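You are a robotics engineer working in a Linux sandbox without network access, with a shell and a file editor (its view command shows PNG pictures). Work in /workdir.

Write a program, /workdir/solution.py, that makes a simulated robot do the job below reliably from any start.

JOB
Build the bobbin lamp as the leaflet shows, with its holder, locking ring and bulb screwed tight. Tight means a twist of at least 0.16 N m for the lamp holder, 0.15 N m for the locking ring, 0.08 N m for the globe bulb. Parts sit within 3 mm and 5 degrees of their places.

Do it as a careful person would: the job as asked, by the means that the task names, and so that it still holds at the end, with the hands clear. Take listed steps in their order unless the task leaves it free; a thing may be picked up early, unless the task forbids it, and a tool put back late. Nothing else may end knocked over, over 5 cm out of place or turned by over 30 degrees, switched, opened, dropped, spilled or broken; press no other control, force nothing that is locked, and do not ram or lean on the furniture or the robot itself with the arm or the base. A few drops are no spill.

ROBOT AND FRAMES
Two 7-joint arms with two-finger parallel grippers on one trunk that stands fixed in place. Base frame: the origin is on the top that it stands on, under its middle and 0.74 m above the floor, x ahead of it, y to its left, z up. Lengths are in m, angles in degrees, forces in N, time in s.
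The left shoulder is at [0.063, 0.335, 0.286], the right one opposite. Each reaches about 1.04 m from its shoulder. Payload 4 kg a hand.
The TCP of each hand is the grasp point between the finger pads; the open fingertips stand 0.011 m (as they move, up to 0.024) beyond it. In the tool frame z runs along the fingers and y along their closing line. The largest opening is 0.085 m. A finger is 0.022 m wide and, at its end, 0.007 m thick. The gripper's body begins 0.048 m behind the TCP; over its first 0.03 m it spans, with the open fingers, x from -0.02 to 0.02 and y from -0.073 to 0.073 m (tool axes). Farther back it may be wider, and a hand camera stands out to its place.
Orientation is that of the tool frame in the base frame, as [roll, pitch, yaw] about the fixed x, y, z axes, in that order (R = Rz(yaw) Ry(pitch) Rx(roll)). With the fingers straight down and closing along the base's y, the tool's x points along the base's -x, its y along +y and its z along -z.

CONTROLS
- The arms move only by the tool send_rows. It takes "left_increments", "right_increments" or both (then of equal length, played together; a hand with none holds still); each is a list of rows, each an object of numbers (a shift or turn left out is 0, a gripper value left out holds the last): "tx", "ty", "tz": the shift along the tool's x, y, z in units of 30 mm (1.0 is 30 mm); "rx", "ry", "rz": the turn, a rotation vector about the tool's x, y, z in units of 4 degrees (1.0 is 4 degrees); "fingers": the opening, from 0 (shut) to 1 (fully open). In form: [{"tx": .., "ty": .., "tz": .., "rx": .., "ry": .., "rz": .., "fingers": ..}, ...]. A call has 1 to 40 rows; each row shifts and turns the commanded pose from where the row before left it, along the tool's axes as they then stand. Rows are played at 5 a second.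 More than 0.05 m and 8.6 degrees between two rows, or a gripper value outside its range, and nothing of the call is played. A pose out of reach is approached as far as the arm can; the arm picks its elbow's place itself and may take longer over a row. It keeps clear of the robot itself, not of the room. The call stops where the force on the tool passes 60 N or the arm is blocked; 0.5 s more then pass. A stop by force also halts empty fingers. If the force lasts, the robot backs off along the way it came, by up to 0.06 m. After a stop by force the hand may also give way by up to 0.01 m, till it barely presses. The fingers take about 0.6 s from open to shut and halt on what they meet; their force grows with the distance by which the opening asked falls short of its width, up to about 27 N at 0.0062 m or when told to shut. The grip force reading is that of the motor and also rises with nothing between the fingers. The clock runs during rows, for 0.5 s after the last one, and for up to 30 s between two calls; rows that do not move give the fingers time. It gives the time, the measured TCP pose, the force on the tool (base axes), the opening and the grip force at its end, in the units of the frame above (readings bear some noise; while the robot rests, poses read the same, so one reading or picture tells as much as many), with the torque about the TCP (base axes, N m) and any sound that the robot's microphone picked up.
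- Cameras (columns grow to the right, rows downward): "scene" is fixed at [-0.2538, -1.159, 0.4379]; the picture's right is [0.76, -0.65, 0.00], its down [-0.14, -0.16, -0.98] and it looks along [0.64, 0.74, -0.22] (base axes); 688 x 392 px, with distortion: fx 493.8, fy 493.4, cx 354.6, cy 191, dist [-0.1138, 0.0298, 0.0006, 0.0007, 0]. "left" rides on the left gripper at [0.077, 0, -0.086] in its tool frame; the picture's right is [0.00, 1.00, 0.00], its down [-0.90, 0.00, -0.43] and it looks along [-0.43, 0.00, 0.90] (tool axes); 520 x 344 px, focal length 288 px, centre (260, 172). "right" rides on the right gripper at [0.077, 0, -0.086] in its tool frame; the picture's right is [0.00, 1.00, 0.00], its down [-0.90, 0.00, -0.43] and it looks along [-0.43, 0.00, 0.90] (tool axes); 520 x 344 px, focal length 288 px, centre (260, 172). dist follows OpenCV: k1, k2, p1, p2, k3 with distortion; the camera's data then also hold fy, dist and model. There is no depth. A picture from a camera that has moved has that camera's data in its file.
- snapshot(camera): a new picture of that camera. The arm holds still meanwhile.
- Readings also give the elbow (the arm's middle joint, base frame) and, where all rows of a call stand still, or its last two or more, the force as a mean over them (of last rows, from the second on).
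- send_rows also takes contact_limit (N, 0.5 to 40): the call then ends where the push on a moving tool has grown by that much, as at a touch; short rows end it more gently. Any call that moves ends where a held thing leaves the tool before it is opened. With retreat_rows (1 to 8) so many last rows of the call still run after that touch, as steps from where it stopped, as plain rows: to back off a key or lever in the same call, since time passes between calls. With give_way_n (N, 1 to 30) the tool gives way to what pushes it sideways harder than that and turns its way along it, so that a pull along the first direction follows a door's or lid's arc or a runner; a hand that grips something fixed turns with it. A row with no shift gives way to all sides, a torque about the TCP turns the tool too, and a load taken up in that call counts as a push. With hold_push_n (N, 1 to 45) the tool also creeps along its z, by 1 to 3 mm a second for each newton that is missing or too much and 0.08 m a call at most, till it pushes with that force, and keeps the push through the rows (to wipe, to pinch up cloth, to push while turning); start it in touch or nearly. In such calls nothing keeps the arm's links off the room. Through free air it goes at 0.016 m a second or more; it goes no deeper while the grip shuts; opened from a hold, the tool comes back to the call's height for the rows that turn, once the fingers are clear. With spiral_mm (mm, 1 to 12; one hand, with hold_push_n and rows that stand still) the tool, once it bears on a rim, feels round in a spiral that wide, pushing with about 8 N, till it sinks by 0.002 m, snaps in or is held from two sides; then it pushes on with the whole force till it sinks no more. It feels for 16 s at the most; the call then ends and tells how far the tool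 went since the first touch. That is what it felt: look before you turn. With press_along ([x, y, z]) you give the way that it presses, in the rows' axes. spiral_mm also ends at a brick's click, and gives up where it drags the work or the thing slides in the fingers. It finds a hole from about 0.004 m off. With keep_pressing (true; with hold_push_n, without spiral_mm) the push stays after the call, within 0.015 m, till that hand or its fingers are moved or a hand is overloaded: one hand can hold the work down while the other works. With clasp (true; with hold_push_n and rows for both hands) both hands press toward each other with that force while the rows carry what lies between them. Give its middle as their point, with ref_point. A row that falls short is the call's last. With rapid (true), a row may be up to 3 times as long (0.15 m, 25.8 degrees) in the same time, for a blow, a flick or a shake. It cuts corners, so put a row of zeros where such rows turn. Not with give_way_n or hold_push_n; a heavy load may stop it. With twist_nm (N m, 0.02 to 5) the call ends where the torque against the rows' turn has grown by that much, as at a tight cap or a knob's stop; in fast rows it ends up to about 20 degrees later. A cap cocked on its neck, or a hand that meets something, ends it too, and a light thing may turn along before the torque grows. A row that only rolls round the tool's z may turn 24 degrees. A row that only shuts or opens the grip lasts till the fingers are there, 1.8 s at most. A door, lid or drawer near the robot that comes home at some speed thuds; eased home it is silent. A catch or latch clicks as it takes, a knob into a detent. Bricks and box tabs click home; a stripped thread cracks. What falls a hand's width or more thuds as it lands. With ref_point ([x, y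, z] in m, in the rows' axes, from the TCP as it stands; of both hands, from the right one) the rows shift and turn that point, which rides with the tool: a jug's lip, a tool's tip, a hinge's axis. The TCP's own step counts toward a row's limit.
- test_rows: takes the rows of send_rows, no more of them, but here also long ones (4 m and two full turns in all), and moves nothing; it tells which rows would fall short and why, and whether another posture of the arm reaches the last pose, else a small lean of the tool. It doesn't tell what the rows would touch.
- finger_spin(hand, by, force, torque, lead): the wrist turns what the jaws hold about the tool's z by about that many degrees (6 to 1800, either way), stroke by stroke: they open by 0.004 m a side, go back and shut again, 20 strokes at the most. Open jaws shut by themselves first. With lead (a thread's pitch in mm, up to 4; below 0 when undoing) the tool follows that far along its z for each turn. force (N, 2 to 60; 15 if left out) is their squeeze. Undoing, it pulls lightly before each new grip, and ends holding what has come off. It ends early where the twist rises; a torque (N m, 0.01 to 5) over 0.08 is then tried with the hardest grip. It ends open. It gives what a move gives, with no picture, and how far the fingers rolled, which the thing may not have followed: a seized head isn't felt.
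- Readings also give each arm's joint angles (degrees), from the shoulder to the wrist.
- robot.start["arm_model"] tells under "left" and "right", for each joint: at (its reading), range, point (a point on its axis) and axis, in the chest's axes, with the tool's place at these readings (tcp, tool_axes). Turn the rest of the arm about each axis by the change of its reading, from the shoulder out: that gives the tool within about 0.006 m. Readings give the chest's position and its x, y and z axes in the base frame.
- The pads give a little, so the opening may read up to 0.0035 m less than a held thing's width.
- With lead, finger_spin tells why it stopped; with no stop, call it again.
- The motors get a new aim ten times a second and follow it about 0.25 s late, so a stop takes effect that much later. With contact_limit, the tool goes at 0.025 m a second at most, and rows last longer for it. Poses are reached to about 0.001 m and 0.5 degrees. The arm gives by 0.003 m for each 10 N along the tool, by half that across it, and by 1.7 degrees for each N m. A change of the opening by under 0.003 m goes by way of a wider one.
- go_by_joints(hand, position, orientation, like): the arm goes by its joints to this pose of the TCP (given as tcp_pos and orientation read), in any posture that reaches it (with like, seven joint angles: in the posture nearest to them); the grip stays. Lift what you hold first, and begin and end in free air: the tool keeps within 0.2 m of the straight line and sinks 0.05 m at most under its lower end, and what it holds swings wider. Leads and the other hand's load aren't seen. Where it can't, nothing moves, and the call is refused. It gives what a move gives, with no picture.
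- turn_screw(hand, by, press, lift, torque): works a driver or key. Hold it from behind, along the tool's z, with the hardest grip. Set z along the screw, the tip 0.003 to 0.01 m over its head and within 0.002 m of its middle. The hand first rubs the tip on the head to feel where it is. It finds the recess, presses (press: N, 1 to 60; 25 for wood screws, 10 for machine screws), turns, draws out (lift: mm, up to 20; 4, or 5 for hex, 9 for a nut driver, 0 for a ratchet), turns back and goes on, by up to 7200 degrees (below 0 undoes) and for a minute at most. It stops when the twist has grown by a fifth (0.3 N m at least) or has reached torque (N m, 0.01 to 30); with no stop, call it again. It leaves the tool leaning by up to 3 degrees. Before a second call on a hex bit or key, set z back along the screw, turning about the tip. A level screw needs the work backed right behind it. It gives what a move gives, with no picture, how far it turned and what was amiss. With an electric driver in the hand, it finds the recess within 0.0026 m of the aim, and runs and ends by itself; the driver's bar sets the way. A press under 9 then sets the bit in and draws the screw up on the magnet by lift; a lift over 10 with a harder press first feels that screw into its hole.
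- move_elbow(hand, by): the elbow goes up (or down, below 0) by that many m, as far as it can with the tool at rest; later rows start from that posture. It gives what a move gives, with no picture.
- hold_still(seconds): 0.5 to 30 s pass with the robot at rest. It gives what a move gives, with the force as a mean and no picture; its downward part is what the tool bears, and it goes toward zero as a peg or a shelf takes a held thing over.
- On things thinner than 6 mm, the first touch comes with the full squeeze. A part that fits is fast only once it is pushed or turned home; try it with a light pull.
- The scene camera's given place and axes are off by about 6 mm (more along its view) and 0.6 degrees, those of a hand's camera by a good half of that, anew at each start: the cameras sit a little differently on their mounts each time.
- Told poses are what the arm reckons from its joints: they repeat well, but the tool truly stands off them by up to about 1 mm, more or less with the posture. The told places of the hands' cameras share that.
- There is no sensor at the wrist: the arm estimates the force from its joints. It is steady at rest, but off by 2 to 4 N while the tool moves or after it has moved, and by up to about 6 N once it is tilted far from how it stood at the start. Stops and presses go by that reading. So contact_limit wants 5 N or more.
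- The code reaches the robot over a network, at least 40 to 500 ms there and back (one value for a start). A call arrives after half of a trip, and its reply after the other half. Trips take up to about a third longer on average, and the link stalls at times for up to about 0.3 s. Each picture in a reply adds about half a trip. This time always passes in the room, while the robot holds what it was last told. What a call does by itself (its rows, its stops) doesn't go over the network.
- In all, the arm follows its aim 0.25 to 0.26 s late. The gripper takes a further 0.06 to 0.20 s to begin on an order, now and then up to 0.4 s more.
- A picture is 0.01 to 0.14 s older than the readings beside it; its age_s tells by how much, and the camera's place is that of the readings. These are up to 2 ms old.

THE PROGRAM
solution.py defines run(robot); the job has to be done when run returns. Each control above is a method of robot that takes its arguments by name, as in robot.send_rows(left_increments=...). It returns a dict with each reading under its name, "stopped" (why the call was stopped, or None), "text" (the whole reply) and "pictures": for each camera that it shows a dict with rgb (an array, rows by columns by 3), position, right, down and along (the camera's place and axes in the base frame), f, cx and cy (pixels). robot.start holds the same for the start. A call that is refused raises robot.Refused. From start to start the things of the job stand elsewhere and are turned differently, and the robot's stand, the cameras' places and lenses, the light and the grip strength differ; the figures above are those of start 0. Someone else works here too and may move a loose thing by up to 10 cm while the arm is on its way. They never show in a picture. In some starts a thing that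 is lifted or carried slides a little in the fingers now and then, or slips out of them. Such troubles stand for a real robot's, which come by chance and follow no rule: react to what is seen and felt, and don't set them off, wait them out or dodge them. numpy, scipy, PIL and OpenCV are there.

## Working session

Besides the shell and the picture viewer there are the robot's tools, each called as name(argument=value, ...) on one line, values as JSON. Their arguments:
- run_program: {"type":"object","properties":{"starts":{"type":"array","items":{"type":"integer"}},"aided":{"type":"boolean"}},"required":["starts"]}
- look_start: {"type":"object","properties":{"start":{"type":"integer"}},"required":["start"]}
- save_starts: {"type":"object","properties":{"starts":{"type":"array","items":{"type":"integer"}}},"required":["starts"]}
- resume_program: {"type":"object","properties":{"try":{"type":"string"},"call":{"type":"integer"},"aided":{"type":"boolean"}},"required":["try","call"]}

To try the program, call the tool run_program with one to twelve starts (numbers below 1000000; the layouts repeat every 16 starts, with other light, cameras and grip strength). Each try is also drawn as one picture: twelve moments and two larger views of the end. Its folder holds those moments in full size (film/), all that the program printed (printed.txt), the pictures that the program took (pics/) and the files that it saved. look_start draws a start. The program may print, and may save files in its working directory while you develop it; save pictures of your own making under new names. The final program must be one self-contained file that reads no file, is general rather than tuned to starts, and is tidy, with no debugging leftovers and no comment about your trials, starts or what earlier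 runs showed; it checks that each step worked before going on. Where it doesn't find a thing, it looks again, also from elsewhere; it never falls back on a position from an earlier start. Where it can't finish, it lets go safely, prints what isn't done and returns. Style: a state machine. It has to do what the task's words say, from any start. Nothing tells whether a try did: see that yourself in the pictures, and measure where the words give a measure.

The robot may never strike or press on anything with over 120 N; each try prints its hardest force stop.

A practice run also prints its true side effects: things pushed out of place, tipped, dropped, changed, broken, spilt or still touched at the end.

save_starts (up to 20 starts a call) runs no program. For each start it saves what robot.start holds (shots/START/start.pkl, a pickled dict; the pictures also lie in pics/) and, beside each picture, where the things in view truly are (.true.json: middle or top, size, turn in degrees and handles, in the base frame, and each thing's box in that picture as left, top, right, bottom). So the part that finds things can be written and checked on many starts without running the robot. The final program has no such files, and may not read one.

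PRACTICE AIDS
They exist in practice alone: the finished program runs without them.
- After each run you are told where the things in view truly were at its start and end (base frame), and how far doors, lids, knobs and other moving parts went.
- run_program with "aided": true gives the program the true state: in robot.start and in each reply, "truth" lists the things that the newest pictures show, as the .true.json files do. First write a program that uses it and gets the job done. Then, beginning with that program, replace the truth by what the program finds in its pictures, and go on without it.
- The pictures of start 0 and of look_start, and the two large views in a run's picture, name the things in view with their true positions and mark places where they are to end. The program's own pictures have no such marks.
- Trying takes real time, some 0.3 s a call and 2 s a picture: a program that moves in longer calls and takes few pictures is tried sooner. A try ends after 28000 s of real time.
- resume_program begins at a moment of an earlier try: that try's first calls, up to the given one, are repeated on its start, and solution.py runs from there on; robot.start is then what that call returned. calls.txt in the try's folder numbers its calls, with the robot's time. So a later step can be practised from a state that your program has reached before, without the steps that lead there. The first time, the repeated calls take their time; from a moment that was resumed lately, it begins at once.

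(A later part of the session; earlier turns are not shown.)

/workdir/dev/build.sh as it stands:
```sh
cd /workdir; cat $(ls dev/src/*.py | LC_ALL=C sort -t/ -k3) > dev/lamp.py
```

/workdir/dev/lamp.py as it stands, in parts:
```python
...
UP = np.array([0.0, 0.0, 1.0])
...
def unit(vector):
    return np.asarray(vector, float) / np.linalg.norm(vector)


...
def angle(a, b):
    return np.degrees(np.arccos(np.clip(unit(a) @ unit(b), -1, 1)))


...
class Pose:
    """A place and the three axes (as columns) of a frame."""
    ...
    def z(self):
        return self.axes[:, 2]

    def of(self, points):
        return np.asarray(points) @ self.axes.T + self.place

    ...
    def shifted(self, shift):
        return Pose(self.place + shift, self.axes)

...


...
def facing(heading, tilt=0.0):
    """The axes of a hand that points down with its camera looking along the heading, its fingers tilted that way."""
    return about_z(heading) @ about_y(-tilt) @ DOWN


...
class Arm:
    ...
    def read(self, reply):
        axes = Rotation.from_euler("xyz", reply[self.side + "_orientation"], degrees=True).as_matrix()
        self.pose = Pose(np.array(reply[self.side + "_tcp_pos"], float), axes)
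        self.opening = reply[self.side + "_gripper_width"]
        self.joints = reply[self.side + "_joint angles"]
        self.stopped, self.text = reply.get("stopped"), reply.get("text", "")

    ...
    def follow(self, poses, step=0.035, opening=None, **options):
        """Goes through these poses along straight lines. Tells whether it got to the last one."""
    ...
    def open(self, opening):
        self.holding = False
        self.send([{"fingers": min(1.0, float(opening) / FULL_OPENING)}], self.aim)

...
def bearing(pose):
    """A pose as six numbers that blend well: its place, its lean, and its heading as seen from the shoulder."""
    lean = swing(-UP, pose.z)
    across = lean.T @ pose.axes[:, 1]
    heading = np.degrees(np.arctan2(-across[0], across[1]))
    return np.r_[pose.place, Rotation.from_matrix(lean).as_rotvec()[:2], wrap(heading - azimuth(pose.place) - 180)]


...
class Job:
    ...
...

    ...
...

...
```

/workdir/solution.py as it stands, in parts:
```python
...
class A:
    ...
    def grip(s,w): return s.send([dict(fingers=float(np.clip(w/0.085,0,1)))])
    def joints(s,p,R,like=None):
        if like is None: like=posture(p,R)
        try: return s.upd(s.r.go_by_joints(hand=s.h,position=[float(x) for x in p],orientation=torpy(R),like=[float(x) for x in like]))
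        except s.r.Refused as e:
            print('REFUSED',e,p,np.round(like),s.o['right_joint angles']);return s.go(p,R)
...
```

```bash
def vantage(point, distance, room, opening, headings=range(0, 360, 30), slopes=(90, 75, 60, 45)):
    """The easiest pose from which the camera sees a point a little above the picture's middle, or None."""
    choices = []
    for heading, slope in product(headings, slopes):
        axes = facing(heading, 72 - slope)
        sight = about_z(heading) @ about_y(slope) @ [1, 0, 0]
        pose = Pose(point - distance * sight - axes @ CAMERA_AT, axes)
        choices.append((strain(pose) + (90 - slope) / 40, pose))
    return next((pose for _, pose in sorted(choices, key=lambda choice: choice[0]) if room.admits(pose, opening)), None)


# ---------------------------------------------------------------- grasping and placing

@dataclass
class Grip:
    """Where a part is held."""
    width: float
    depths: tuple            # how far behind the fingertips: as liked, and at the least
    height: float = 0.0      # along the part's axis
    room: float = 1.0        # how far below that height the fingers may reach
    sides: tuple = (0.0,)    # how far from the part's axis
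    play: float = 0.012      # how much wider the fingers open

    @property
    def opening(self):
        return self.width + self.play


GRIPS = {kind: Grip(2 * SHAPES[kind].radius, (0.0065, 0.004)) for kind in ("blue", "cream", "red", "green", "pink")}
GRIPS.update(spacer=Grip(0.028, (0.005, 0.0025)), collar=Grip(0.022, (0.004, 0.002)), ring=Grip(0.042, (0.0035, 0.002)),
             holder=Grip(0.028, (0.009, 0.005), height=0.016, room=0.011), bulb=Grip(0.045, (0.009, 0.006)),
             shade=Grip(0.005, (0.016,), height=0.0505, sides=(-0.084, 0.084), play=0.03))


def holds(kind, liked):
    """The ways to hold a part, as its pose in the tool's frame, each with a cost; 'liked' is the best tilt."""
    grip = GRIPS[kind]
    for tilt, depth, shift, side in product(range(-70, 71, 10), grip.depths, (0, 0.003, 0.006), grip.sides):
        slant = np.radians(abs(tilt))
        if (tilt or not shift) and depth * np.cos(slant) + (0.011 - shift) * np.sin(slant) < grip.room:
            axes = facing(0, tilt).T
            point = np.array([np.sign(tilt) * shift, side, fingertip(grip.width) - depth])
            yield Pose(point - grip.height * axes[:, 2], axes), abs(tilt - liked) / 15 + (depth < grip.depths[0]) + shift / 0.006


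@dataclass
class Grasp:
    """The hand's poses from the grasp up to where it can travel, and the part's pose in the tool's frame."""
    lane: list
    held: Pose


def lane_to(hand, part, room):
    """A free way down to a grasp, straight or along the fingers, and its cost; None where there is none."""
    grip = GRIPS[part.kind]
    if room.tight.gap(arm_points(hand, grip.width)) < 0.0008:
        return None
    lifted = hand.shifted(0.012 * UP)
    for way, length, cost in ((UP, 0.1, 0), (-hand.z, 0.1, 0.3), (unit(-hand.z * [1, 1, 0.4]), 0.12, 1)):
        lane = [hand, lifted, lifted.shifted(0.025 * way), lifted.shifted(length * way)]
        load = replace(part, pose=hand.inverse() * part.pose)
        if room.admits(lane[-1], grip.opening, load):
            passed = lane[:-1] + [lifted.shifted(share * length * way) for share in (0.12, 0.45, 0.7)]
            points = np.vstack([arm_points(pose, grip.opening) for pose in passed])
            carried = np.vstack([arm_points(pose, grip.width, load) for pose in passed[2:]])
            if min(room.tight.gap(points), room.tight.gap(carried) + 0.01 * (way is UP)) > 0.0008:
                return lane, cost + strain(lane[-1]) / 4 + 2 * (room.roomy.gap(points) < 0)
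    return None


def plan_grasp(part, room, liked, later, present, most_turn):
    """The best free grasp of a part, or None. later(held) is the cost that a hold brings on afterwards."""
    choices = []
    for held, cost in holds(part.kind, liked):
        for heading in range(0, 360, 10):
            hand = part.pose * Pose(np.zeros(3), about_z(heading)) * held.inverse()
            swivel = turn_between(present, hand)
            if hand.z[2] < -0.4 and swivel < most_turn:
                choices.append((cost + strain(hand) + swivel / 150, hand, held))
    best, least, afterwards = None, np.inf, {}
    for cost, hand, held in sorted(choices, key=lambda choice: choice[0]):
        if cost >= least:
            break
        free = cost + afterwards.get(id(held), 0) < least and lane_to(hand, part, room)
        if free:
            if id(held) not in afterwards:
                afterwards[id(held)] = later(held)
            if cost + free[1] + afterwards[id(held)] < least:
                best, least = Grasp(free[0], held), cost + free[1] + afterwards[id(held)]
    return best


@dataclass
class Placing:
    """The hand's axes for setting a part down upright, and how far above its place it has to be let go."""
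    axes: np.ndarray
    drop: float
    cost: float


def plan_placing(load, place, top, room, most_drop):
    """The best way to lower a held part upright from the height 'top' to a place, or None."""
    best = None
    for heading in range(0, 360, 15):
        hand = Pose(place, about_z(heading)) * load.pose.inverse()
        cost = strain(hand.shifted((top - place[2]) * UP))
        if cost < (best.cost if best else np.inf):
            grip = GRIPS[load.kind]
            points = np.vstack([arm_points(hand, width) for width in (grip.width, grip.opening)])
            drop = max(0.0, 0.001 - room.tight.gap(points))
            cost += strain(hand.shifted(drop * UP)) + max(0, drop - 0.045) / 0.012
            if drop <= most_drop and cost < (best.cost if best else np.inf):
                best = Placing(hand.axes, drop, cost)
    return best
E
cat > dev/src/i_job.py <<'E'


# ---------------------------------------------------------------- the job

@dataclass
class Thread:
    pitch: float     # mm
    turns: float
    torque: float    # N m
    force: float     # N


@dataclass
class Step:
    """A step of the leaflet: the part, the height at which it ends, what it goes on, and its thread."""
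    name: str
    kind: str
    seat: float
    post: str = "rod"
    thread: Thread = None

    @property
    def rest(self):
        """The height at which the part comes to rest before it is screwed."""
        return self.seat + (self.thread.pitch * MM * self.thread.turns if self.thread else 0)


STEPS = [Step("blue bobbin", "blue", 0.050), Step("first spacer", "spacer", 0.064),
         Step("cream bobbin", "cream", 0.078), Step("second spacer", "spacer", 0.092),
         Step("red bobbin", "red", 0.106), Step("third spacer", "spacer", 0.120),
         Step("green bobbin", "green", 0.134), Step("fourth spacer", "spacer", 0.148),
         Step("pink bobbin", "pink", 0.162), Step("neck collar", "collar", 0.178),
         Step("lamp holder", "holder", 0.214, "rod", Thread(1.0, 3.0, 0.28, 20)),
         Step("shade", "shade", 0.241, "holder"),
         Step("locking ring", "ring", 0.226, "holder", Thread(3.0, 2.0, 0.26, 20)),
         Step("globe bulb", "bulb", 0.278, "holder", Thread(2.8, 1.9, 0.16, 15))]


def eye_pose(eye, heading, tilt):
    axes = facing(heading, tilt)
    return Pose(np.array(eye) - axes @ CAMERA_AT, axes)


OVERVIEW = [eye_pose((0.42, -0.17, 0.43), 180, 0), eye_pose((0.56, -0.15, 0.45), 180, -15),
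            eye_pose((0.73, -0.17, 0.43), 180, -35), eye_pose((0.58, -0.22, 0.46), 110, -30)]
SECOND_OVERVIEW = [eye_pose((0.66, -0.28, 0.47), 230, -25), eye_pose((0.5, -0.1, 0.5), 200, -20),
                   eye_pose((0.36, -0.25, 0.48), 130, -15)]
LEFT_REST = Pose(np.array([0.45, 0.23, 0.47]), facing(15))
RIGHT_REST = Pose(np.array([0.40, -0.36, 0.38]), facing(180))
MOST_TRIES, MOST_STATES = 8, 120


class State(Enum):
    """The states of the job; each is done by the method of its name, which returns the next."""
    MAKE_ROOM, SURVEY, CHOOSE, SEARCH, APPROACH, CLOSE_IN, GRASP, CARRY, INSERT, SCREW, CHECK = range(11)
    SET_DOWN, RECOVER, LEAVE, GIVE_UP, END = range(11, 16)


class Job:
    def __init__(self, robot):
        self.robot = robot
        self.arm, self.other_arm = Arm(robot, "right"), Arm(robot, "left")
        self.mount, self.gains = np.zeros(6), np.full(3, 1 / 160)
        self.bench = self.stock = None
        self.todo, self.lamp = list(STEPS), []
        self.target = self.plan = self.load = None
        self.tries = self.misses = self.states = 0
        self.trouble = None

    def run(self):
        state = State.MAKE_ROOM
        while state is not State.END:
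            try:
                self.states += 1
                if self.states == MOST_STATES:
                    raise Stuck("it makes no headway")
                state = getattr(self, state.name.lower())()
            except Slipped:
                state = State.RECOVER
            except (Stuck, self.robot.Refused) as trouble:
                state = State.END if self.trouble else State.GIVE_UP
                self.trouble = self.trouble or str(trouble)
        if self.todo:
            print(f"Stopped, as {self.trouble}. Not done: {', '.join(step.name for step in self.todo)}.")
        else:
            print("The lamp is built.")

    # ------------------------------------------------------------ helpers

    @property
    def step(self):
        return self.todo[0]

    @property
    def post(self):
        return next(part for part in self.lamp if part.kind == self.step.post)

    @property
    def entry(self):
        """The height at which the part meets the top of its post."""
        lead = HUB_BOTTOM if self.step.kind == "shade" else SHAPES[self.step.kind].bottom
        return self.post.pose.place[2] + self.post.shape.top - lead

    @property
    def lamp_top(self):
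        return max(part.pose.place[2] + part.shape.top for part in self.lamp)

    def on_post(self, height):
        return np.r_[self.post.pose.place[:2], height]

    def wanted(self):
        return Counter(step.kind for step in self.todo[bool(self.load):])

    def room(self, without=None):
        loose = [part for kind, count in self.wanted().items() for part in self.stock.likeliest(kind, count)]
        return Room(self.bench, [part for part in loose if part is not without], self.lamp)

    def failed(self, what):
        print(f"{self.step.name}: {what}")
        self.tries += 1
        if self.tries > MOST_TRIES:
            raise Stuck(f"the {self.step.name} went wrong too often")

    def look(self):
        view = self.arm.look()
        gains = board_gains(view)
        if gains is not None:
            self.gains = self.gains * np.mean(gains / self.gains) if self.bench else gains
        view.balance(self.gains)
        view.remount(self.mount, 3)
        return view

    def look_round(self):
        """Takes a picture into the stock. Returns the parts of the wanted kind that it shows."""
        return [part for part in self.stock.update(self.look(), self.wanted(), self.lamp) if part.kind == self.step.kind]

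    def target_stayed(self, leeway):
        """Looks for the target and takes the nearest such part for it. Tells whether it lies as it did."""
        before = self.target
        self.target = min(self.look_round(), key=before.distance, default=before)
        return self.target is not before and self.target.distance(before) < leeway and (
            before.kind == "bulb" or angle(self.target.pose.z, before.pose.z) < 15)

    def travel(self, goal, opening=None):
        self.arm.raise_elbow()
        for _ in range(3):
            way = route(self.arm.aim, goal, self.room(), max(self.arm.opening, opening or 0), self.load)
            if self.arm.follow(way, opening=opening):
                return
            self.arm.follow([reachable(bearing(self.arm.aim.shifted(0.04 * UP)))])
        raise Stuck("the arm does not get through")

    def hand_for(self, axes, place):
        """The hand's pose with these axes that brings the held part to a place."""
        return Pose(place - axes @ self.load.pose.place, axes)

    def placing_on_post(self, load, room):
        step = self.step
        loose = step.post == "rod" and not step.thread
        return plan_placing(load, self.on_post(step.rest), self.lamp_top + 0.02 - load.shape.bottom, room,
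                            self.entry - step.rest - 0.008 if loose else 0.0)

    def plan_for_target(self, most_turn=360):
        room = self.room(without=self.target)

        def later(held):
            placing = self.placing_on_post(Part(self.step.kind, held), room)
            return placing.cost if placing else 12

        return plan_grasp(self.target, room, 0 if self.step.thread else -20, later, self.arm.aim, most_turn)

    def back_off(self):
        self.arm.follow(self.plan.lane[1 if self.arm.pose.place[2] < self.plan.lane[1].place[2] else 2:])

    def fit_load(self, view):
        """Finds how the part sits in the fingers. Tells whether the picture bears that out."""
        kind, before = self.load.kind, self.load.pose
        shade = kind == "shade"
        fits = []
        for sunk, tilt in ((0, 0), (0.006, 0), (0, 20), (0, -20), (0.012, 0)):
            start = view.hand * Pose(before.place, about_y(tilt) @ before.axes)
            slack = 4 if fits else 1

            def prior(pose):
                held = view.hand.inverse() * pose
                moved, turned = held.place - before.place, np.cross(before.z, held.z)
                spreads = (0.01, 0.002, 0.01, 0.1, 0.1, 0.1) if shade else (0.002 * slack, 0.0004, 0.001 * slack, 0.02, 0.04 * slack, 0.02)
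                return np.r_[moved, turned] / spreads

            pose = fit_part(view, kind, start.shifted(-sunk * UP), prior, (14, 14, 8, 5, 3, 2, 2) if shade else (8, 6, 4, 3, 2, 2))
            fits.append(Part(kind, view.hand.inverse() * pose, rate(view, kind, pose, 0.3) * (0.9 if fits else 1)))
            if fits[0].score > 0.7:
                break
        best = max(fits, key=lambda part: part.score)
        if best.score > 0.2:
            self.load = best
        return best.score > 0.2

    def fit_post(self, view):
        """Finds the top of the post in a picture and moves the lamp there."""
        post = self.post
        view.paint(view.free, (view.hand * self.load.pose).of(self.load.shape.skin), 0 if self.load.kind != "shade" else 1, 2)
        pose = fit_part(view, post.kind, post.pose, upright_prior(post.pose.place, 0.001, 0.0001), (5, 3, 2, 2))
        shift = (pose.place - post.pose.place) * [1, 1, 0]
        if np.linalg.norm(shift) < 0.004:
            self.lamp = [replace(part, pose=part.pose.shifted(shift)) for part in self.lamp]

    # ------------------------------------------------------------ states

    def make_room(self):
        """Takes the left arm out of the way and lifts the right one."""
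        left, right = self.other_arm, self.arm
        if not left.follow([Pose(np.r_[left.aim.place[:2], LEFT_REST.place[2]], left.aim.axes), LEFT_REST]):
            raise Stuck("the left arm does not get out of the way")
        right.follow([right.aim.shifted(max(0.0, 0.35 - right.aim.place[2]) * UP)])
        if not (right.go_by_joints(OVERVIEW[0]) or right.follow([OVERVIEW[0]])):
            raise Stuck("the right arm does not get over the bench")
        return State.SURVEY

    def views_from(self, poses):
        views = []
        for pose in poses:
            self.arm.follow([reachable(numbers) for numbers in np.linspace(bearing(self.arm.aim), bearing(pose), 5)[1:]])
            views.append(self.look())
            views[-1].remount(self.mount, 12)
        return views

    def survey(self):
        """Finds board, plinth and leaflet, learns from them how the camera sits, and takes stock of the parts."""
        views = []
        for poses in (OVERVIEW, SECOND_OVERVIEW):
            views += self.views_from(poses)
            board = rectangle(views, "beech", BOARD_SIZE[2], BOARD_SIZE)
            plinth = rectangle(views, "walnut", PLINTH_TOP, (PLINTH_WIDTH, PLINTH_WIDTH))
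            if board and plinth:
                views += self.views_from([Pose(plinth.of([0, 0, ROD_TOP + 0.05]), facing(heading)) for heading in (100, 200, 300)])
                self.mount, board, plinth, share = calibrate(views, board, plinth)
                if share > 0.6:
                    break
                self.arm.follow([self.arm.aim.shifted(0.1 * UP)])
        else:
            raise Stuck("the board and the plinth were not found")
        for view in views:
            view.remount(self.mount, 3)
        self.bench = Bench(board, plinth, find_leaflet(views))
        self.stock, self.lamp = Stock(self.bench), [Part("rod", Pose(plinth.of([0, 0, ROD_TOP])))]
        for view in views:
            self.stock.update(view, self.wanted(), self.lamp)
        return State.CHOOSE

    def choose(self):
        """Picks the part for the step at hand."""
        if not self.todo:
            return State.LEAVE
        known = [part for part in self.stock.likeliest(self.step.kind, self.wanted()[self.step.kind]) if part.score > Stock.FAIR]
        if not known:
            return State.SEARCH
        self.target = min(known, key=self.post.distance)
        return State.APPROACH

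    def lookouts(self):
        """Poses to search from: round where the part was last, over the bench, and at the lamp's foot from all sides."""
        room = self.room()
        if self.target:
            yield vantage(self.target.middle * [1, 1, 0], 0.36, room, FULL_OPENING)
        yield from OVERVIEW + SECOND_OVERVIEW
        for heading in range(0, 360, 45):
            yield vantage(self.on_post(0.03), 0.34, room, FULL_OPENING, [heading], (50, 40, 60))
        for x, y in product((0.25, 0.5, 0.75, 1.0), (-0.3, 0.0)):
            yield vantage(np.array([x, y, 0.0]), 0.32, room, FULL_OPENING)

    def search(self):
        for pose in filter(None, self.lookouts()):
            self.travel(pose, FULL_OPENING)
            if self.look_round():
                return State.CHOOSE
        raise Stuck(f"the {self.step.name} is nowhere to be seen")

    def approach(self):
        """Goes over the part and looks whether it still lies there."""
        self.plan = self.plan_for_target()
        if not self.plan:
            self.failed("no free grasp, looking again")
            self.stock.forget(self.target)
            return State.SEARCH
        self.travel(self.plan.lane[-1], GRIPS[self.step.kind].opening)
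        before = self.target
        if self.target_stayed(0.008):
            return State.CLOSE_IN
        if self.target is before:
            self.stock.forget(before)
            return State.SEARCH
        return State.APPROACH

    def close_in(self):
        """Comes down to the part, with another look on the way, till the fingers are round it."""
        plan = self.plan_for_target(most_turn=25)
        if not plan:
            return State.APPROACH
        self.plan = plan
        there = self.arm.follow(plan.lane[:1:-1]) and self.target_stayed(0.005)
        plan = there and self.plan_for_target(most_turn=15)
        if plan:
            self.plan = plan
            self.arm.follow(plan.lane[2::-1], step=0.005, contact_limit=8)
            if np.linalg.norm(self.arm.pose.place - plan.lane[0].place) < 0.0025:
                return State.GRASP
            self.failed("the fingers met something on the way down")
        self.back_off()
        return State.APPROACH

    def grasp(self):
        """Shuts the fingers on the part, if it is still between them, and lifts it."""
        grip, kind = GRIPS[self.step.kind], self.step.kind
        view = self.look()
        seen = refit(view, self.bench, self.target)
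        if seen.distance(self.target) > 0.005 or rate(view, kind, seen.pose, 0.3) < 0.15:
            self.back_off()
            return State.APPROACH
        self.arm.shut()
        if not 0.9 * grip.width - 0.003 < self.arm.opening < grip.width + 0.004:
            self.failed("the grip missed")
            self.arm.open(grip.opening)
            self.back_off()
            return State.APPROACH
        held = view.hand.inverse() * seen.pose
        axis = unit(held.z * [1, 0, 1]) if kind != "bulb" else self.plan.held.z
        self.load = Part(kind, Pose(np.array([held.place[0], self.plan.held.place[1], held.place[2]]), swing(UP, axis)))
        self.arm.holding = True
        self.stock.forget(self.target)
        self.arm.follow(self.plan.lane[1:2], step=0.006)
        self.arm.follow(self.plan.lane[2:], step=0.025)
        self.misses = 0
        return State.CARRY

    def carry(self):
        """Brings the part beside the top of its post, where one picture shows both."""
        placing = self.placing_on_post(self.load, self.room())
        if not placing:
            return State.SET_DOWN
        aside = -unit(placing.axes[:, 0] * [1, 1, 0]) * min(self.load.shape.radius + 0.018, 0.045)
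        height = max(self.post.pose.place[2] + self.post.shape.top + 0.02, self.lamp_top + 0.012) - self.load.shape.bottom
        self.travel(self.hand_for(placing.axes, self.on_post(height) + aside))
        view, before = self.look(), self.load
        if not self.fit_load(view):
            self.failed("it does not show in the fingers as it should")
            return State.SET_DOWN
        self.fit_post(view)
        return State.CARRY if angle(self.load.pose.z, before.pose.z) > 10 else State.INSERT

    def insert(self):
        """Lowers the part over its post, feeling for a touch, and lets go."""
        step, arm = self.step, self.arm
        axes = swing(arm.aim.axes @ self.load.pose.z, UP) @ arm.aim.axes
        start = (arm.aim * self.load.pose).place[2]
        grip = GRIPS[step.kind]
        seated = self.hand_for(axes, self.on_post(step.rest))
        drop = max(0.0, 0.001 - self.room().tight.gap(np.vstack([arm_points(seated, w) for w in (grip.width, grip.opening)])))
        low = step.rest + (-0.0015 if step.thread else drop + 0.0005)

        def at(height):
            return self.hand_for(axes, self.on_post(height))

        def height():
            return (arm.pose * self.load.pose).place[2]

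        arm.follow([at(start), at(self.entry + 0.004)], step=0.02)
        arm.follow([at(max(low, self.entry - 0.006))], step=0.0015, contact_limit=6)
        if height() > self.entry - 0.003 and self.misses:
            arm.feel_in(9)
            self.lamp = [replace(part, pose=part.pose.shifted((arm.pose.place - at(0).place) * [1, 1, 0] * (height() < self.entry - 0.003)))
                         for part in self.lamp]
        for _ in range(3):
            if not low + 0.003 < height() < self.entry - 0.003 or arm.follow([at(low)], step=0.005, contact_limit=7):
                break
        if height() > (step.rest + 0.002 if step.thread else max(low + 0.003, self.entry - 0.008)):
            self.misses += 1
            self.failed("it does not go on")
            arm.follow([arm.aim.shifted((start - height()) * UP)], step=0.01)
            return State.CARRY
        arm.open(arm.opening + grip.play)
        self.load = None
        return State.SCREW if step.thread else State.CHECK

    def screw(self):
        """Turns the part home with the hand upright, till the torque holds without further turning."""
        thread, grip = self.step.thread, GRIPS[self.step.kind]
        needed, rolled = 360 * thread.turns, 0.0
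        for _ in range(7):
            across = self.arm.aim.axes[:, 1]
            height = max(self.step.seat, self.step.rest - rolled / 360 * thread.pitch * MM)
            place = self.on_post(height + grip.height - grip.depths[0] + fingertip(grip.width))
            self.arm.follow([Pose(place, facing(np.degrees(np.arctan2(-across[0], across[1]))))], step=0.005)
            turned, tight = self.arm.spin(max(needed - rolled, 0) + 120, thread.force, thread.torque, thread.pitch)
            rolled += turned
            if tight and turned < 15:
                if rolled > 0.6 * needed:
                    return State.CHECK
                self.failed("it jams before it is home")
                self.arm.spin(-rolled - 90, thread.force, 2 * thread.torque, -thread.pitch)
                self.arm.open(grip.opening)
                return State.SCREW
        self.failed("it does not get tight")
        return State.CHECK

    def check(self):
        """Draws the hand up and looks whether the part sits in its place."""
        step, arm = self.step, self.arm
        top = max(self.lamp_top, step.seat + SHAPES[step.kind].top)
        arm.follow([arm.aim.shifted(max(0.01, top + 0.045 - arm.aim.place[2]) * UP)], step=0.025)
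        seat = Pose(self.on_post(step.seat))
        for second in (False, True):
            if second:
                self.travel(vantage(seat.place, 0.24, self.room(), FULL_OPENING, slopes=(65, 55)) or OVERVIEW[1], FULL_OPENING)
            view = self.look()
            pose = fit_part(view, step.kind, seat, upright_prior(seat.place, 0.001, 0.004), (6, 4, 3, 2))
            if abs(pose.place[2] - step.seat) < 0.005 and rate(view, step.kind, pose, 0.4) > 0.2:
                self.lamp.append(Part(step.kind, seat))
                self.todo.pop(0)
                self.target, self.tries, self.states = None, 0, 0
                return State.CHOOSE
        self.failed("it does not sit in its place")
        self.target = Part(step.kind, seat)
        return State.SEARCH

    def set_down(self):
        """Stands the held part on a free spot of the board, to take it anew."""
        room, shape = self.room(), self.load.shape
        here = (self.arm.aim * self.load.pose).place
        spots = [self.bench.board.of([x, y, BOARD_SIZE[2] - shape.bottom])
                 for x, y in product(np.arange(-0.3, 0.33, 0.02), np.arange(-0.11, 0.12, 0.02))]
        free = [spot for spot in spots if np.linalg.norm((spot - self.post.middle)[:2]) > 0.15 + shape.radius
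                and room.wide.floor.at(spot + np.vstack([circle(shape.radius * share) for share in (0, 0.5, 1)])).max() < 0.013]
        for spot in sorted(free, key=lambda each: np.linalg.norm(each - here) + abs(each[0] - 0.55)):
            placing = plan_placing(self.load, spot, spot[2] + 0.08, room, 0.002)
            if placing:
                break
        else:
            raise Stuck(f"there is no place to set the {self.step.name} down")
        self.travel(self.hand_for(placing.axes, spot + 0.03 * UP))
        self.arm.follow([self.hand_for(placing.axes, spot - 0.002 * UP)], step=0.004, contact_limit=6)
        self.arm.open(self.arm.opening + GRIPS[self.load.kind].play)
        self.target, self.load = Part(self.load.kind, Pose(spot)), None
        self.arm.follow([self.arm.aim.shifted(0.08 * UP)], step=0.02)
        return State.SEARCH

    def recover(self):
        """Sees where a part that slipped has got to."""
        self.target, self.load = replace(self.load, pose=self.arm.pose * self.load.pose), None
        self.failed("it slipped out of the fingers")
        if np.linalg.norm((self.target.middle - self.post.middle)[:2]) < 0.012:
            self.arm.open(GRIPS[self.step.kind].opening)
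            return State.SCREW if self.step.thread and self.target.pose.place[2] < self.entry else State.CHECK
        self.arm.follow([reachable(bearing(self.arm.aim.shifted(0.04 * UP)))])
        return State.SEARCH

    def leave(self):
        self.travel(RIGHT_REST, FULL_OPENING)
        return State.END

    def give_up(self):
        if self.load:
            self.set_down()
        return State.LEAVE if self.bench else State.END


def run(robot):
    Job(robot).run()
E
python - <<'E'
p='/workdir/dev/src/a_core.py';s=open(p).read()
s=s.replace('''from dataclasses import dataclass, field, replace
''','''import re
from collections import Counter
from dataclasses import dataclass, field, replace
from enum import Enum
from functools import lru_cache
from itertools import product
''')
s+='''

def turn_between(a, b):
    """The angle between two poses, in degrees."""
    return np.degrees(np.arccos(np.clip((np.sum(a.axes * b.axes) - 1) / 2, -1, 1)))
'''
open(p,'w').write(s)
p='/workdir/dev/src/c_view.py';s=open(p).read()
s=s.replace('''class View:''','''def told_pose(picture):
    axes = np.column_stack([picture["right"], picture["down"], picture["along"]])
    return Pose(np.array(picture["position"], float), Rotation.from_matrix(axes).as_matrix())


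class View:''').replace('''        axes = np.column_stack([picture["right"], picture["down"], picture["along"]])
        self.told = Pose(np.array(picture["position"], float), Rotation.from_matrix(axes).as_matrix())
        self.camera = self.told
''','''        self.camera = self.told = told_pose(picture)
''')
open(p,'w').write(s)
p='/workdir/dev/src/d_bench.py';s=open(p).read()
s=s.replace("np.array([0.003] * 3 + [0.007] * 3)","np.array([0.003, 0.003, 0.006, 0.007, 0.007, 0.007])")
open(p,'w').write(s)
p='/workdir/dev/src/e_scene.py';s=open(p).read()
a=s.index('        self.fixed = self.relief');b=s.index('    def relief(')
s=s[:a]+'''        self.widened = {}

    def obstacles(self, margin):
        """All that stands fixed, widened by the margin."""
        if margin not in self.widened:
            relief = self.widened[margin] = self.relief(margin)
            for foot, radius, top in ROBOT_FEET:
                relief.add(circle(radius, top) + foot, margin)
            if self.leaflet is not None:
                feet, tops = self.leaflet[0::2], self.leaflet[1::2]
                for share in np.linspace(0, 1, 60):
                    behind = np.vstack([feet + share * (tops - feet), 2 * tops - feet])
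                    relief.add(behind, margin + 0.004, share * LEAFLET_TOP + 0.008)
        return self.widened[margin]

'''+s[b:]
s=s.replace('''LEAFLET_WIDTH, LEAFLET_DEPTH''','''ROBOT_FEET = [((0.06, -0.33, 0), 0.055, 0.2), ((0, 0, 0), 0.06, 0.45)]
LEAFLET_WIDTH, LEAFLET_DEPTH''',1)
open(p,'w').write(s)
E
sh dev/build.sh; cat > dev/t6.py <<'E'
from tl import *
import time,json,base1
# check posture against the old ik, then plan every step on the saved surveys
rng=np.random.default_rng(0)
for i in range(3):
    P=Pose(rng.uniform([.3,-.3,.05],[.7,0,.3]),facing(rng.uniform(100,280),rng.uniform(-30,10)))
    print(posture(P)[0].round(1),base1.ik(P.place,P.axes)[0].round(1),turn_between(P,reachable(bearing(P))).round(2))
for k,d in sets().items():
    if len(sys.argv)>1 and k[-2:] not in sys.argv[1:] or (k[:3]=='018' and '34' not in k): continue
    vs,m,b,p,sh=calib(d)
    J=Job.__new__(Job);J.bench=Bench(b,p,find_leaflet(vs[:7]));J.stock=Stock(J.bench);J.lamp=[Part('rod',Pose(p.of([0,0,ROD_TOP])))];J.todo=list(STEPS);J.load=None
    class A:aim=OVERVIEW[1]
    J.arm=A
    for v in vs[:7]:J.stock.update(v,J.wanted(),J.lamp)
    o=[]
    while J.todo:
        t0=time.time();J.choose();g=J.plan_for_target();t1=time.time()-t0
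        if g:
            ld=Part(J.step.kind,g.held);J.stock.forget(J.target);pl=J.placing_on_post(ld,J.room())
            tilt=-np.degrees(np.arctan2(g.held.z[0],-g.held.z[2]))
            o.append('%s a%.0f r%.0f %s %.1fs'%(J.step.kind[:3],tilt,bearing(g.lane[0])[5],'d%.0f r%.0f'%(pl.drop*1e3,bearing(Pose(J.on_post(0),pl.axes))[5]) if pl else 'STAGE',t1))
        else:o.append('%s NONE %.1fs'%(J.step.kind,t1))
        J.lamp.append(Part(J.step.kind,Pose(J.on_post(J.step.seat))));J.todo.pop(0)
    print(k[-2:],' | '.join(o))
E
python dev/t6.py
```

```text
[ 11.1  43.    0.   92.5  -3.6  44.7 -85.6] [ 11.1  43.    0.   92.5  -3.6  44.7 -85.6] 0.0
[ 19.2  62.1   0.   17.4  -0.2 107.8  -1.4] [ 19.2  62.1   0.   17.4  -0.2 107.8  -1.4] 0.0
[  3.5  37.4   0.   61.1   0.8  81.3 -77.6] [  3.5  37.4   0.   61.1   0.8  81.3 -77.6] 0.0
16 blu a-30 r32 d44 r41 0.4s | spa a-0 r-8 d65 r-4 0.4s | cre a-0 r-32 d55 r-4 0.3s | spa a-0 r-9 d37 r-4 0.2s | red a-0 r-43 d26 r-4 0.2s | spa a10 r-1 d10 r-4 0.2s | gre a-10 r-4 d0 r-4 0.2s | spa a20 r-14 d5 r41 0.2s | pin a-50 r59 d0 r101 0.4s | col a-0 r5 d0 r-4 0.2s | hol a-30 r-6 d0 r-4 0.1s | sha a-40 r-11 d0 r11 0.2s | rin a-0 r-74 d0 r-4 0.2s | bul a20 r73 d0 r86 0.4s
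17 blu a30 r-13 d0 r-64 0.3s | spa a-0 r-8 d65 r-4 0.4s | cre a-0 r-19 d55 r-4 0.3s | spa a-0 r-9 d37 r-4 0.2s | red a-20 r-70 d23 r-19 0.2s | spa a10 r-1 d10 r-4 0.2s | gre a-20 r-88 d0 r-4 0.2s | spa a20 r-14 d5 r41 0.2s | pin a-0 r-32 d0 r-4 0.2s | col a20 r-49 d0 r41 0.3s | hol a-0 r1 d0 r-4 0.1s | sha a-30 r-2 d0 r-4 0.2s | rin a20 r89 d0 r-79 0.6s | bul a30 r-68 d0 r-94 0.7s
18 blu a30 r-53 d40 r-64 0.8s | spa a-0 r-8 d65 r11 0.4s | cre a-20 r-129 d52 r-19 0.4s | spa a-0 r-9 d39 r-4 0.2s | red a-20 r40 d23 r-19 0.2s | spa a10 r-11 d10 r-4 0.2s | gre a-0 r-4 d0 r-4 0.2s | spa a20 r-14 d5 r41 0.2s | pin a30 r-4 d0 r-64 0.3s | col a10 r-4 d0 r-4 0.2s | hol a-0 r-15 d0 r-4 0.1s | sha a-40 r-17 d0 r11 0.3s | rin a-0 r-68 d0 r-4 0.2s | bul a-0 r3 d0 r-4 0.2s
19 blu a30 r-12 d40 r-64 0.3s | spa a-0 r-8 d65 r11 0.4s | cre a10 r-7 d55 r-4 0.3s | spa a-0 r-9 d39 r-4 0.2s | red a-0 r-25 d26 r-4 0.2s | spa a10 r-11 d10 r-4 0.2s | gre a-10 r-67 d0 r-4 0.2s | spa a20 r-14 d5 r41 0.2s | pin a-10 r49 d0 r-4 0.2s | col a20 r0 d0 r41 0.2s | hol a-0 r1 d0 r-4 0.1s | sha a-30 r-23 d0 r-4 0.2s | rin a-10 r-39 d0 r-4 0.2s | bul a30 r111 d0 r-94 0.7s
22 blu a30 r-13 d40 r-64 0.3s | spa a-0 r-8 d65 r-4 0.4s | cre a-0 r-19 d55 r-4 0.3s | spa a-0 r-9 d37 r-4 0.2s | red a-0 r-7 d26 r-4 0.2s | spa a10 r-11 d10 r-4 0.2s | gre a-0 r-18 d0 r-4 0.2s | spa a20 r-14 d5 r41 0.2s | pin a-0 r-17 d0 r-4 0.2s | col a10 r-6 d0 r-4 0.2s | hol a-0 r4 d0 r-4 0.2s | sha a-30 r-0 d0 r-4 0.2s | rin a-30 r29 STAGE 0.4s | bul a-0 r-1 d0 r-4 0.2s
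23 blu a-30 r36 d44 r41 0.4s | spa a-0 r-8 d65 r-4 0.4s | cre a-20 r-121 d50 r-19 0.3s | spa a-0 r-9 d37 r-4 0.2s | red a-20 r-88 d23 r-19 0.2s | spa a10 r-11 d10 r-4 0.2s | gre a-10 r-9 d0 r-4 0.2s | spa a20 r-14 d5 r41 0.2s | pin a20 r-14 d0 r41 0.2s | col a-0 r-29 d0 r-4 0.2s | hol a-0 r-20 d0 r-4 0.1s | sha a-30 r-24 d0 r-4 0.2s | rin a10 r-99 d0 r56 0.3s | bul a10 r11 d0 r86 0.3s
25 blu a30 r-23 d40 r-64 0.3s | spa a-0 r-8 d65 r-4 0.4s | cre a-20 r20 d52 r-19 0.2s | spa a-0 r-9 d37 r-4 0.2s | red a-10 r-6 d26 r-4 0.2s | spa a10 r-11 d10 r-4 0.2s | gre a10 r-24 d0 r-4 0.2s | spa a20 r-14 d5 r41 0.2s | pin a-0 r10 d0 r-4 0.2s | col a-0 r4 d0 r-4 0.2s | hol a-0 r-1 d0 r-4 0.1s | sha a-50 r-8 d0 r71 0.4s | rin a-10 r-4 d0 r-4 0.2s | bul a-10 r-13 d0 r-4 0.2s
29 blu a60 r-7 d29 r86 0.3s | spa a-0 r-8 d65 r11 0.4s | cre a-0 r-25 d55 r-4 0.2s | spa a-0 r-9 d39 r-4 0.2s | red a-20 r-88 d23 r-19 0.2s | spa a10 r-1 d10 r-4 0.2s | gre a-0 r-31 d0 r-4 0.2s | spa a20 r-14 d5 r41 0.2s | pin a10 r-12 d0 r-4 0.2s | col a-0 r-1 d0 r-4 0.2s | holder NONE 0.1s | sha a-30 r0 d0 r11 0.2s | rin a30 r-85 STAGE 0.5s | bul a10 r-86 d0 r-79 0.4s
34 blu a30 r-64 d0 r-64 0.8s | spa a-0 r-8 d65 r11 0.4s | cre a-20 r-129 d52 r-19 0.4s | spa a-0 r-9 d39 r-4 0.2s | red a-20 r31 d23 r-19 0.2s | spa a10 r-11 d10 r-4 0.2s | gre a-0 r-5 d0 r-4 0.2s | spa a20 r-14 d5 r41 0.2s | pin a30 r-4 d0 r-64 0.3s | col a10 r-4 d0 r-4 0.2s | hol a-0 r-15 d0 r-4 0.2s | sha a-40 r-17 d0 r11 0.3s | rin a-0 r-68 d0 r-4 0.2s | bul a-0 r3 d0 r-4 0.2s
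```

```bash
cd /workdir; python - <<'E'
p='dev/src/h_plan.py';s=open(p).read()
s=s.replace('''    for tilt, depth, shift, side in product(range(-70, 71, 10), grip.depths, (0, 0.003, 0.006), grip.sides):
        slant = np.radians(abs(tilt))
        if (tilt or not shift) and depth * np.cos(slant) + (0.011 - shift) * np.sin(slant) < grip.room:
''','''    for tilt, depth, shift, side in product(range(-100, 101, 10), grip.depths, (0, 0.003, 0.006), grip.sides):
        slant = np.radians(abs(tilt))
        lowest = max(depth * np.cos(slant), -0.019 * np.cos(slant)) + (0.011 - shift) * np.sin(slant)
        if (tilt or not shift) and lowest < grip.room and (abs(tilt) <= 70 or kind in ("holder", "bulb")):
''')
open(p,'w').write(s)
p='dev/src/i_job.py';s=open(p).read()
s=s.replace('''            self.arm.follow([Pose(place, facing(np.degrees(np.arctan2(-across[0], across[1]))))], step=0.005)
''','''            upright = Pose(place, facing(np.degrees(np.arctan2(-across[0], across[1]))))
            if angle(self.arm.aim.z, -UP) > 5:
                self.arm.follow([self.arm.aim.shifted(-0.02 * self.arm.aim.z), upright.shifted(0.02 * UP)], step=0.01)
            self.arm.follow([upright], step=0.005)
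''')
open(p,'w').write(s)
E
cat > dev/debug.py <<'E'


# ======== debug wrapper (never part of the final program)
import pickle as _pk, time as _time, traceback as _tb
_LOG = open("log.txt", "w", buffering=1)
_NAME = {0.052: 'blue', 0.048: 'cream', 0.044: 'red', 0.041: 'green', 0.037: 'pink'}
_D = dict(clock=0.0, truth=None, n=0, views=[], state='', job=None, last=None)
def _kind(t):
    n = t['name']
    if 'bobbin' in n: return _NAME.get(t['size'][0], n)
    return {'brass spacer': 'spacer', 'neck collar': 'collar', 'leaf shade': 'shade', 'lamp holder': 'holder', 'locking ring': 'ring', 'globe bulb': 'bulb', 'lamp plinth': 'plinth'}.get(n, n)
def _say(*a): print('%5.0f' % _D['clock'], *a, file=_LOG)
def _v(x, k=1e3, d=1): return '(' + ','.join('%.*f' % (d, k * y) for y in x) + ')'
def _true(kind, place):
    ts = [t for t in _D['truth'] or [] if _kind(t) == kind]
    return min(ts, key=lambda t: np.linalg.norm(np.array(t['centre']) - place), default=None)
def _err(kind, pose):
    c = pose.of([0, 0, -0.015 if kind == 'bulb' else 0]); t = _true(kind, c)
    return '' if t is None else 'err%s tilt %.0f/%d' % (_v(c - t['centre']), angle(pose.z, UP), t['tilt'])
class _Robot:
    def __init__(s, r): s.r = r; s.start = r.start; s.Refused = r.Refused
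    def __getattr__(s, name):
        def call(**k):
            try: o = getattr(s.r, name)(**k)
            except s.r.Refused as e:
                _say('   REFUSED', name, str(e)[:200]); raise
            _D['n'] += 1; _D['clock'] = o.get('clock', _D['clock'])
            if name == 'snapshot': _D['truth'] = o.get('truth'); _D['pic'] = o['pictures']['right']
            else:
                _D['last'] = o
                ex = [l for l in o['text'].split('\n') if not l.startswith(('left_', 'right_', 'chest', 'clock', 'stops so', 'right joints allow', 'left joints allow'))]
                ex = ' '.join(ex).replace('stopped: None', '').strip()
                if o.get('stopped') or 'reach' in ex or 'heard' in ex or name != 'send_rows' or 'spiral_mm' in k or 'left_increments' in k:
                    _say('   #%d %s' % (_D['n'], name), _v(o['right_tcp_pos']), 'F', _v(o['right_contact_force'], 1), 'w%.1f' % (o['right_gripper_width'] * 1e3), 'q', _v(o['right_joint angles'], 1, 0), ex[:330], o['left_elbow'] if 'left_increments' in k else '')
            return o
        return call
def _wrap(cls, name, after, before=None):
    f = getattr(cls, name)
    def g(self, *a, **k):
        if before: before(self)
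        r = f(self, *a, **k); after(self, r, *a); return r
    setattr(cls, name, g)
def _enter(st):
    def b(j):
        _D['state'] = st; _D['job'] = j
        _say('%s %s #%d' % (st.upper(), j.step.kind if j.todo else '', _D['n']), 'q3=%.0f' % j.arm.joints[2] if abs(j.arm.joints[2]) > 8 else '')
    return b
for _s in State:
    if _s is not State.END: _wrap(Job, _s.name.lower(), lambda *a: None, _enter(_s.name.lower()))
def _look(j, v):
    _D['views'].append(dict(n=_D['n'], state=_D['state'], pic=_D['pic'], hand=(v.hand.place, v.hand.axes), opening=v.opening, mount=j.mount, gains=j.gains, truth=_D['truth'],
        kind=j.step.kind if j.todo else None, load=j.load and (j.load.kind, j.load.pose.place, j.load.pose.axes), target=j.target and (j.target.kind, j.target.pose.place, j.target.pose.axes),
        lamp=[(p.kind, p.pose.place) for p in j.lamp], bench=j.bench and (j.bench.board.place, j.bench.board.axes, j.bench.plinth.place, j.bench.plinth.axes, j.bench.leaflet)))
_wrap(Job, 'look', _look)
_wrap(Job, 'failed', lambda j, r, w: None, None)
_f = Job.failed
def _failed(j, w): _say('  !! FAILED', w); _f(j, w)
Job.failed = _failed
_wrap(Job, 'survey', lambda j, r: _say('   mount', _v(j.mount), 'plinth', _v(j.bench.plinth.place), ' '.join('%s:%.2f' % (p.kind[:3], p.score) for p in j.stock.parts)))
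_wrap(Job, 'target_stayed', lambda j, r, l: _say('   #%d seen' % _D['n'], r, _v(j.target.pose.place, 1e3, 0), 's%.2f' % j.target.score, _err(j.target.kind, j.target.pose)))
def _plan(j, g, *a):
    if g is None: _say('   NO PLAN')
    elif j.plan is None or turn_between(j.plan.lane[0], g.lane[0]) > 5:
        _say('   plan a%.0f roll%.0f held%s way%s' % (-np.degrees(np.arctan2(g.held.z[0], -g.held.z[2])), bearing(g.lane[0])[5], _v(g.held.place), _v(unit(g.lane[-1].place - g.lane[1].place), 1)))
_wrap(Job, 'plan_for_target', _plan)
_wrap(Job, 'fit_load', lambda j, r, v: _say('   #%d load' % _D['n'], r, 's%.2f' % j.load.score, _v(j.load.pose.place), 'a%.0f' % -np.degrees(np.arctan2(j.load.pose.z[0], -j.load.pose.z[2])), _err(j.load.kind, v.hand * j.load.pose), 'w%.1f' % (v.opening * 1e3)))
def _post(j, r, v):
    t = _true('plinth' if j.step.post == 'rod' else 'holder', j.post.pose.place)
    _say('   post', _v(j.post.pose.place[:2]), 'err' + _v(j.post.pose.place[:2] - t['centre'][:2]) if t else '')
_wrap(Job, 'fit_post', _post)
_wrap(Arm, 'shut', lambda a, r: _say('   shut w%.1f' % (a.opening * 1e3), 'off', _v(a.pose.place - a.aim.place)))
def _open(a):
    j = _D['job']
    if j.load: _say('   open at z%.1f' % (1e3 * (a.pose * j.load.pose).place[2]), 'off', _v(a.pose.place - a.aim.place), 'F', _v(_D['last']['right_contact_force'], 1))
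_wrap(Arm, 'open', lambda *a: None, _open)
def run(robot):
    t0 = _time.time()
    try:
        Job(_Robot(robot)).run()
    except Exception:
        _say(_tb.format_exc()); print(_tb.format_exc()[-600:])
    _say('real %.0f s, cpu %.0f s' % (_time.time() - t0, _time.process_time()))
    _pk.dump(_D['views'], open('views.pkl', 'wb'))
E
cat > dev/dbg.sh <<'E'
cd /workdir; sh dev/build.sh; cat dev/lamp.py dev/debug.py $1 > solution.py; python -c "import solution" && rm -f log.txt
E
sh dev/dbg.sh; python dev/t6.py 29 | tail -1; wc -l dev/lamp.py
```

```text
29 blu a60 r-7 d29 r86 0.4s | spa a-0 r-8 d65 r11 0.4s | cre a-0 r-25 d55 r-4 0.3s | spa a-0 r-9 d39 r-4 0.2s | red a-20 r-88 d23 r-19 0.2s | spa a10 r-1 d10 r-4 0.2s | gre a-0 r-31 d0 r-4 0.2s | spa a20 r-14 d5 r41 0.2s | pin a10 r-12 d0 r-4 0.2s | col a-0 r-1 d0 r-4 0.2s | holder NONE 0.1s | sha a-30 r0 d0 r11 0.3s | rin a30 r-85 STAGE 0.6s | bul a10 r-86 d0 r-79 0.5s
1604 dev/lamp.py
```

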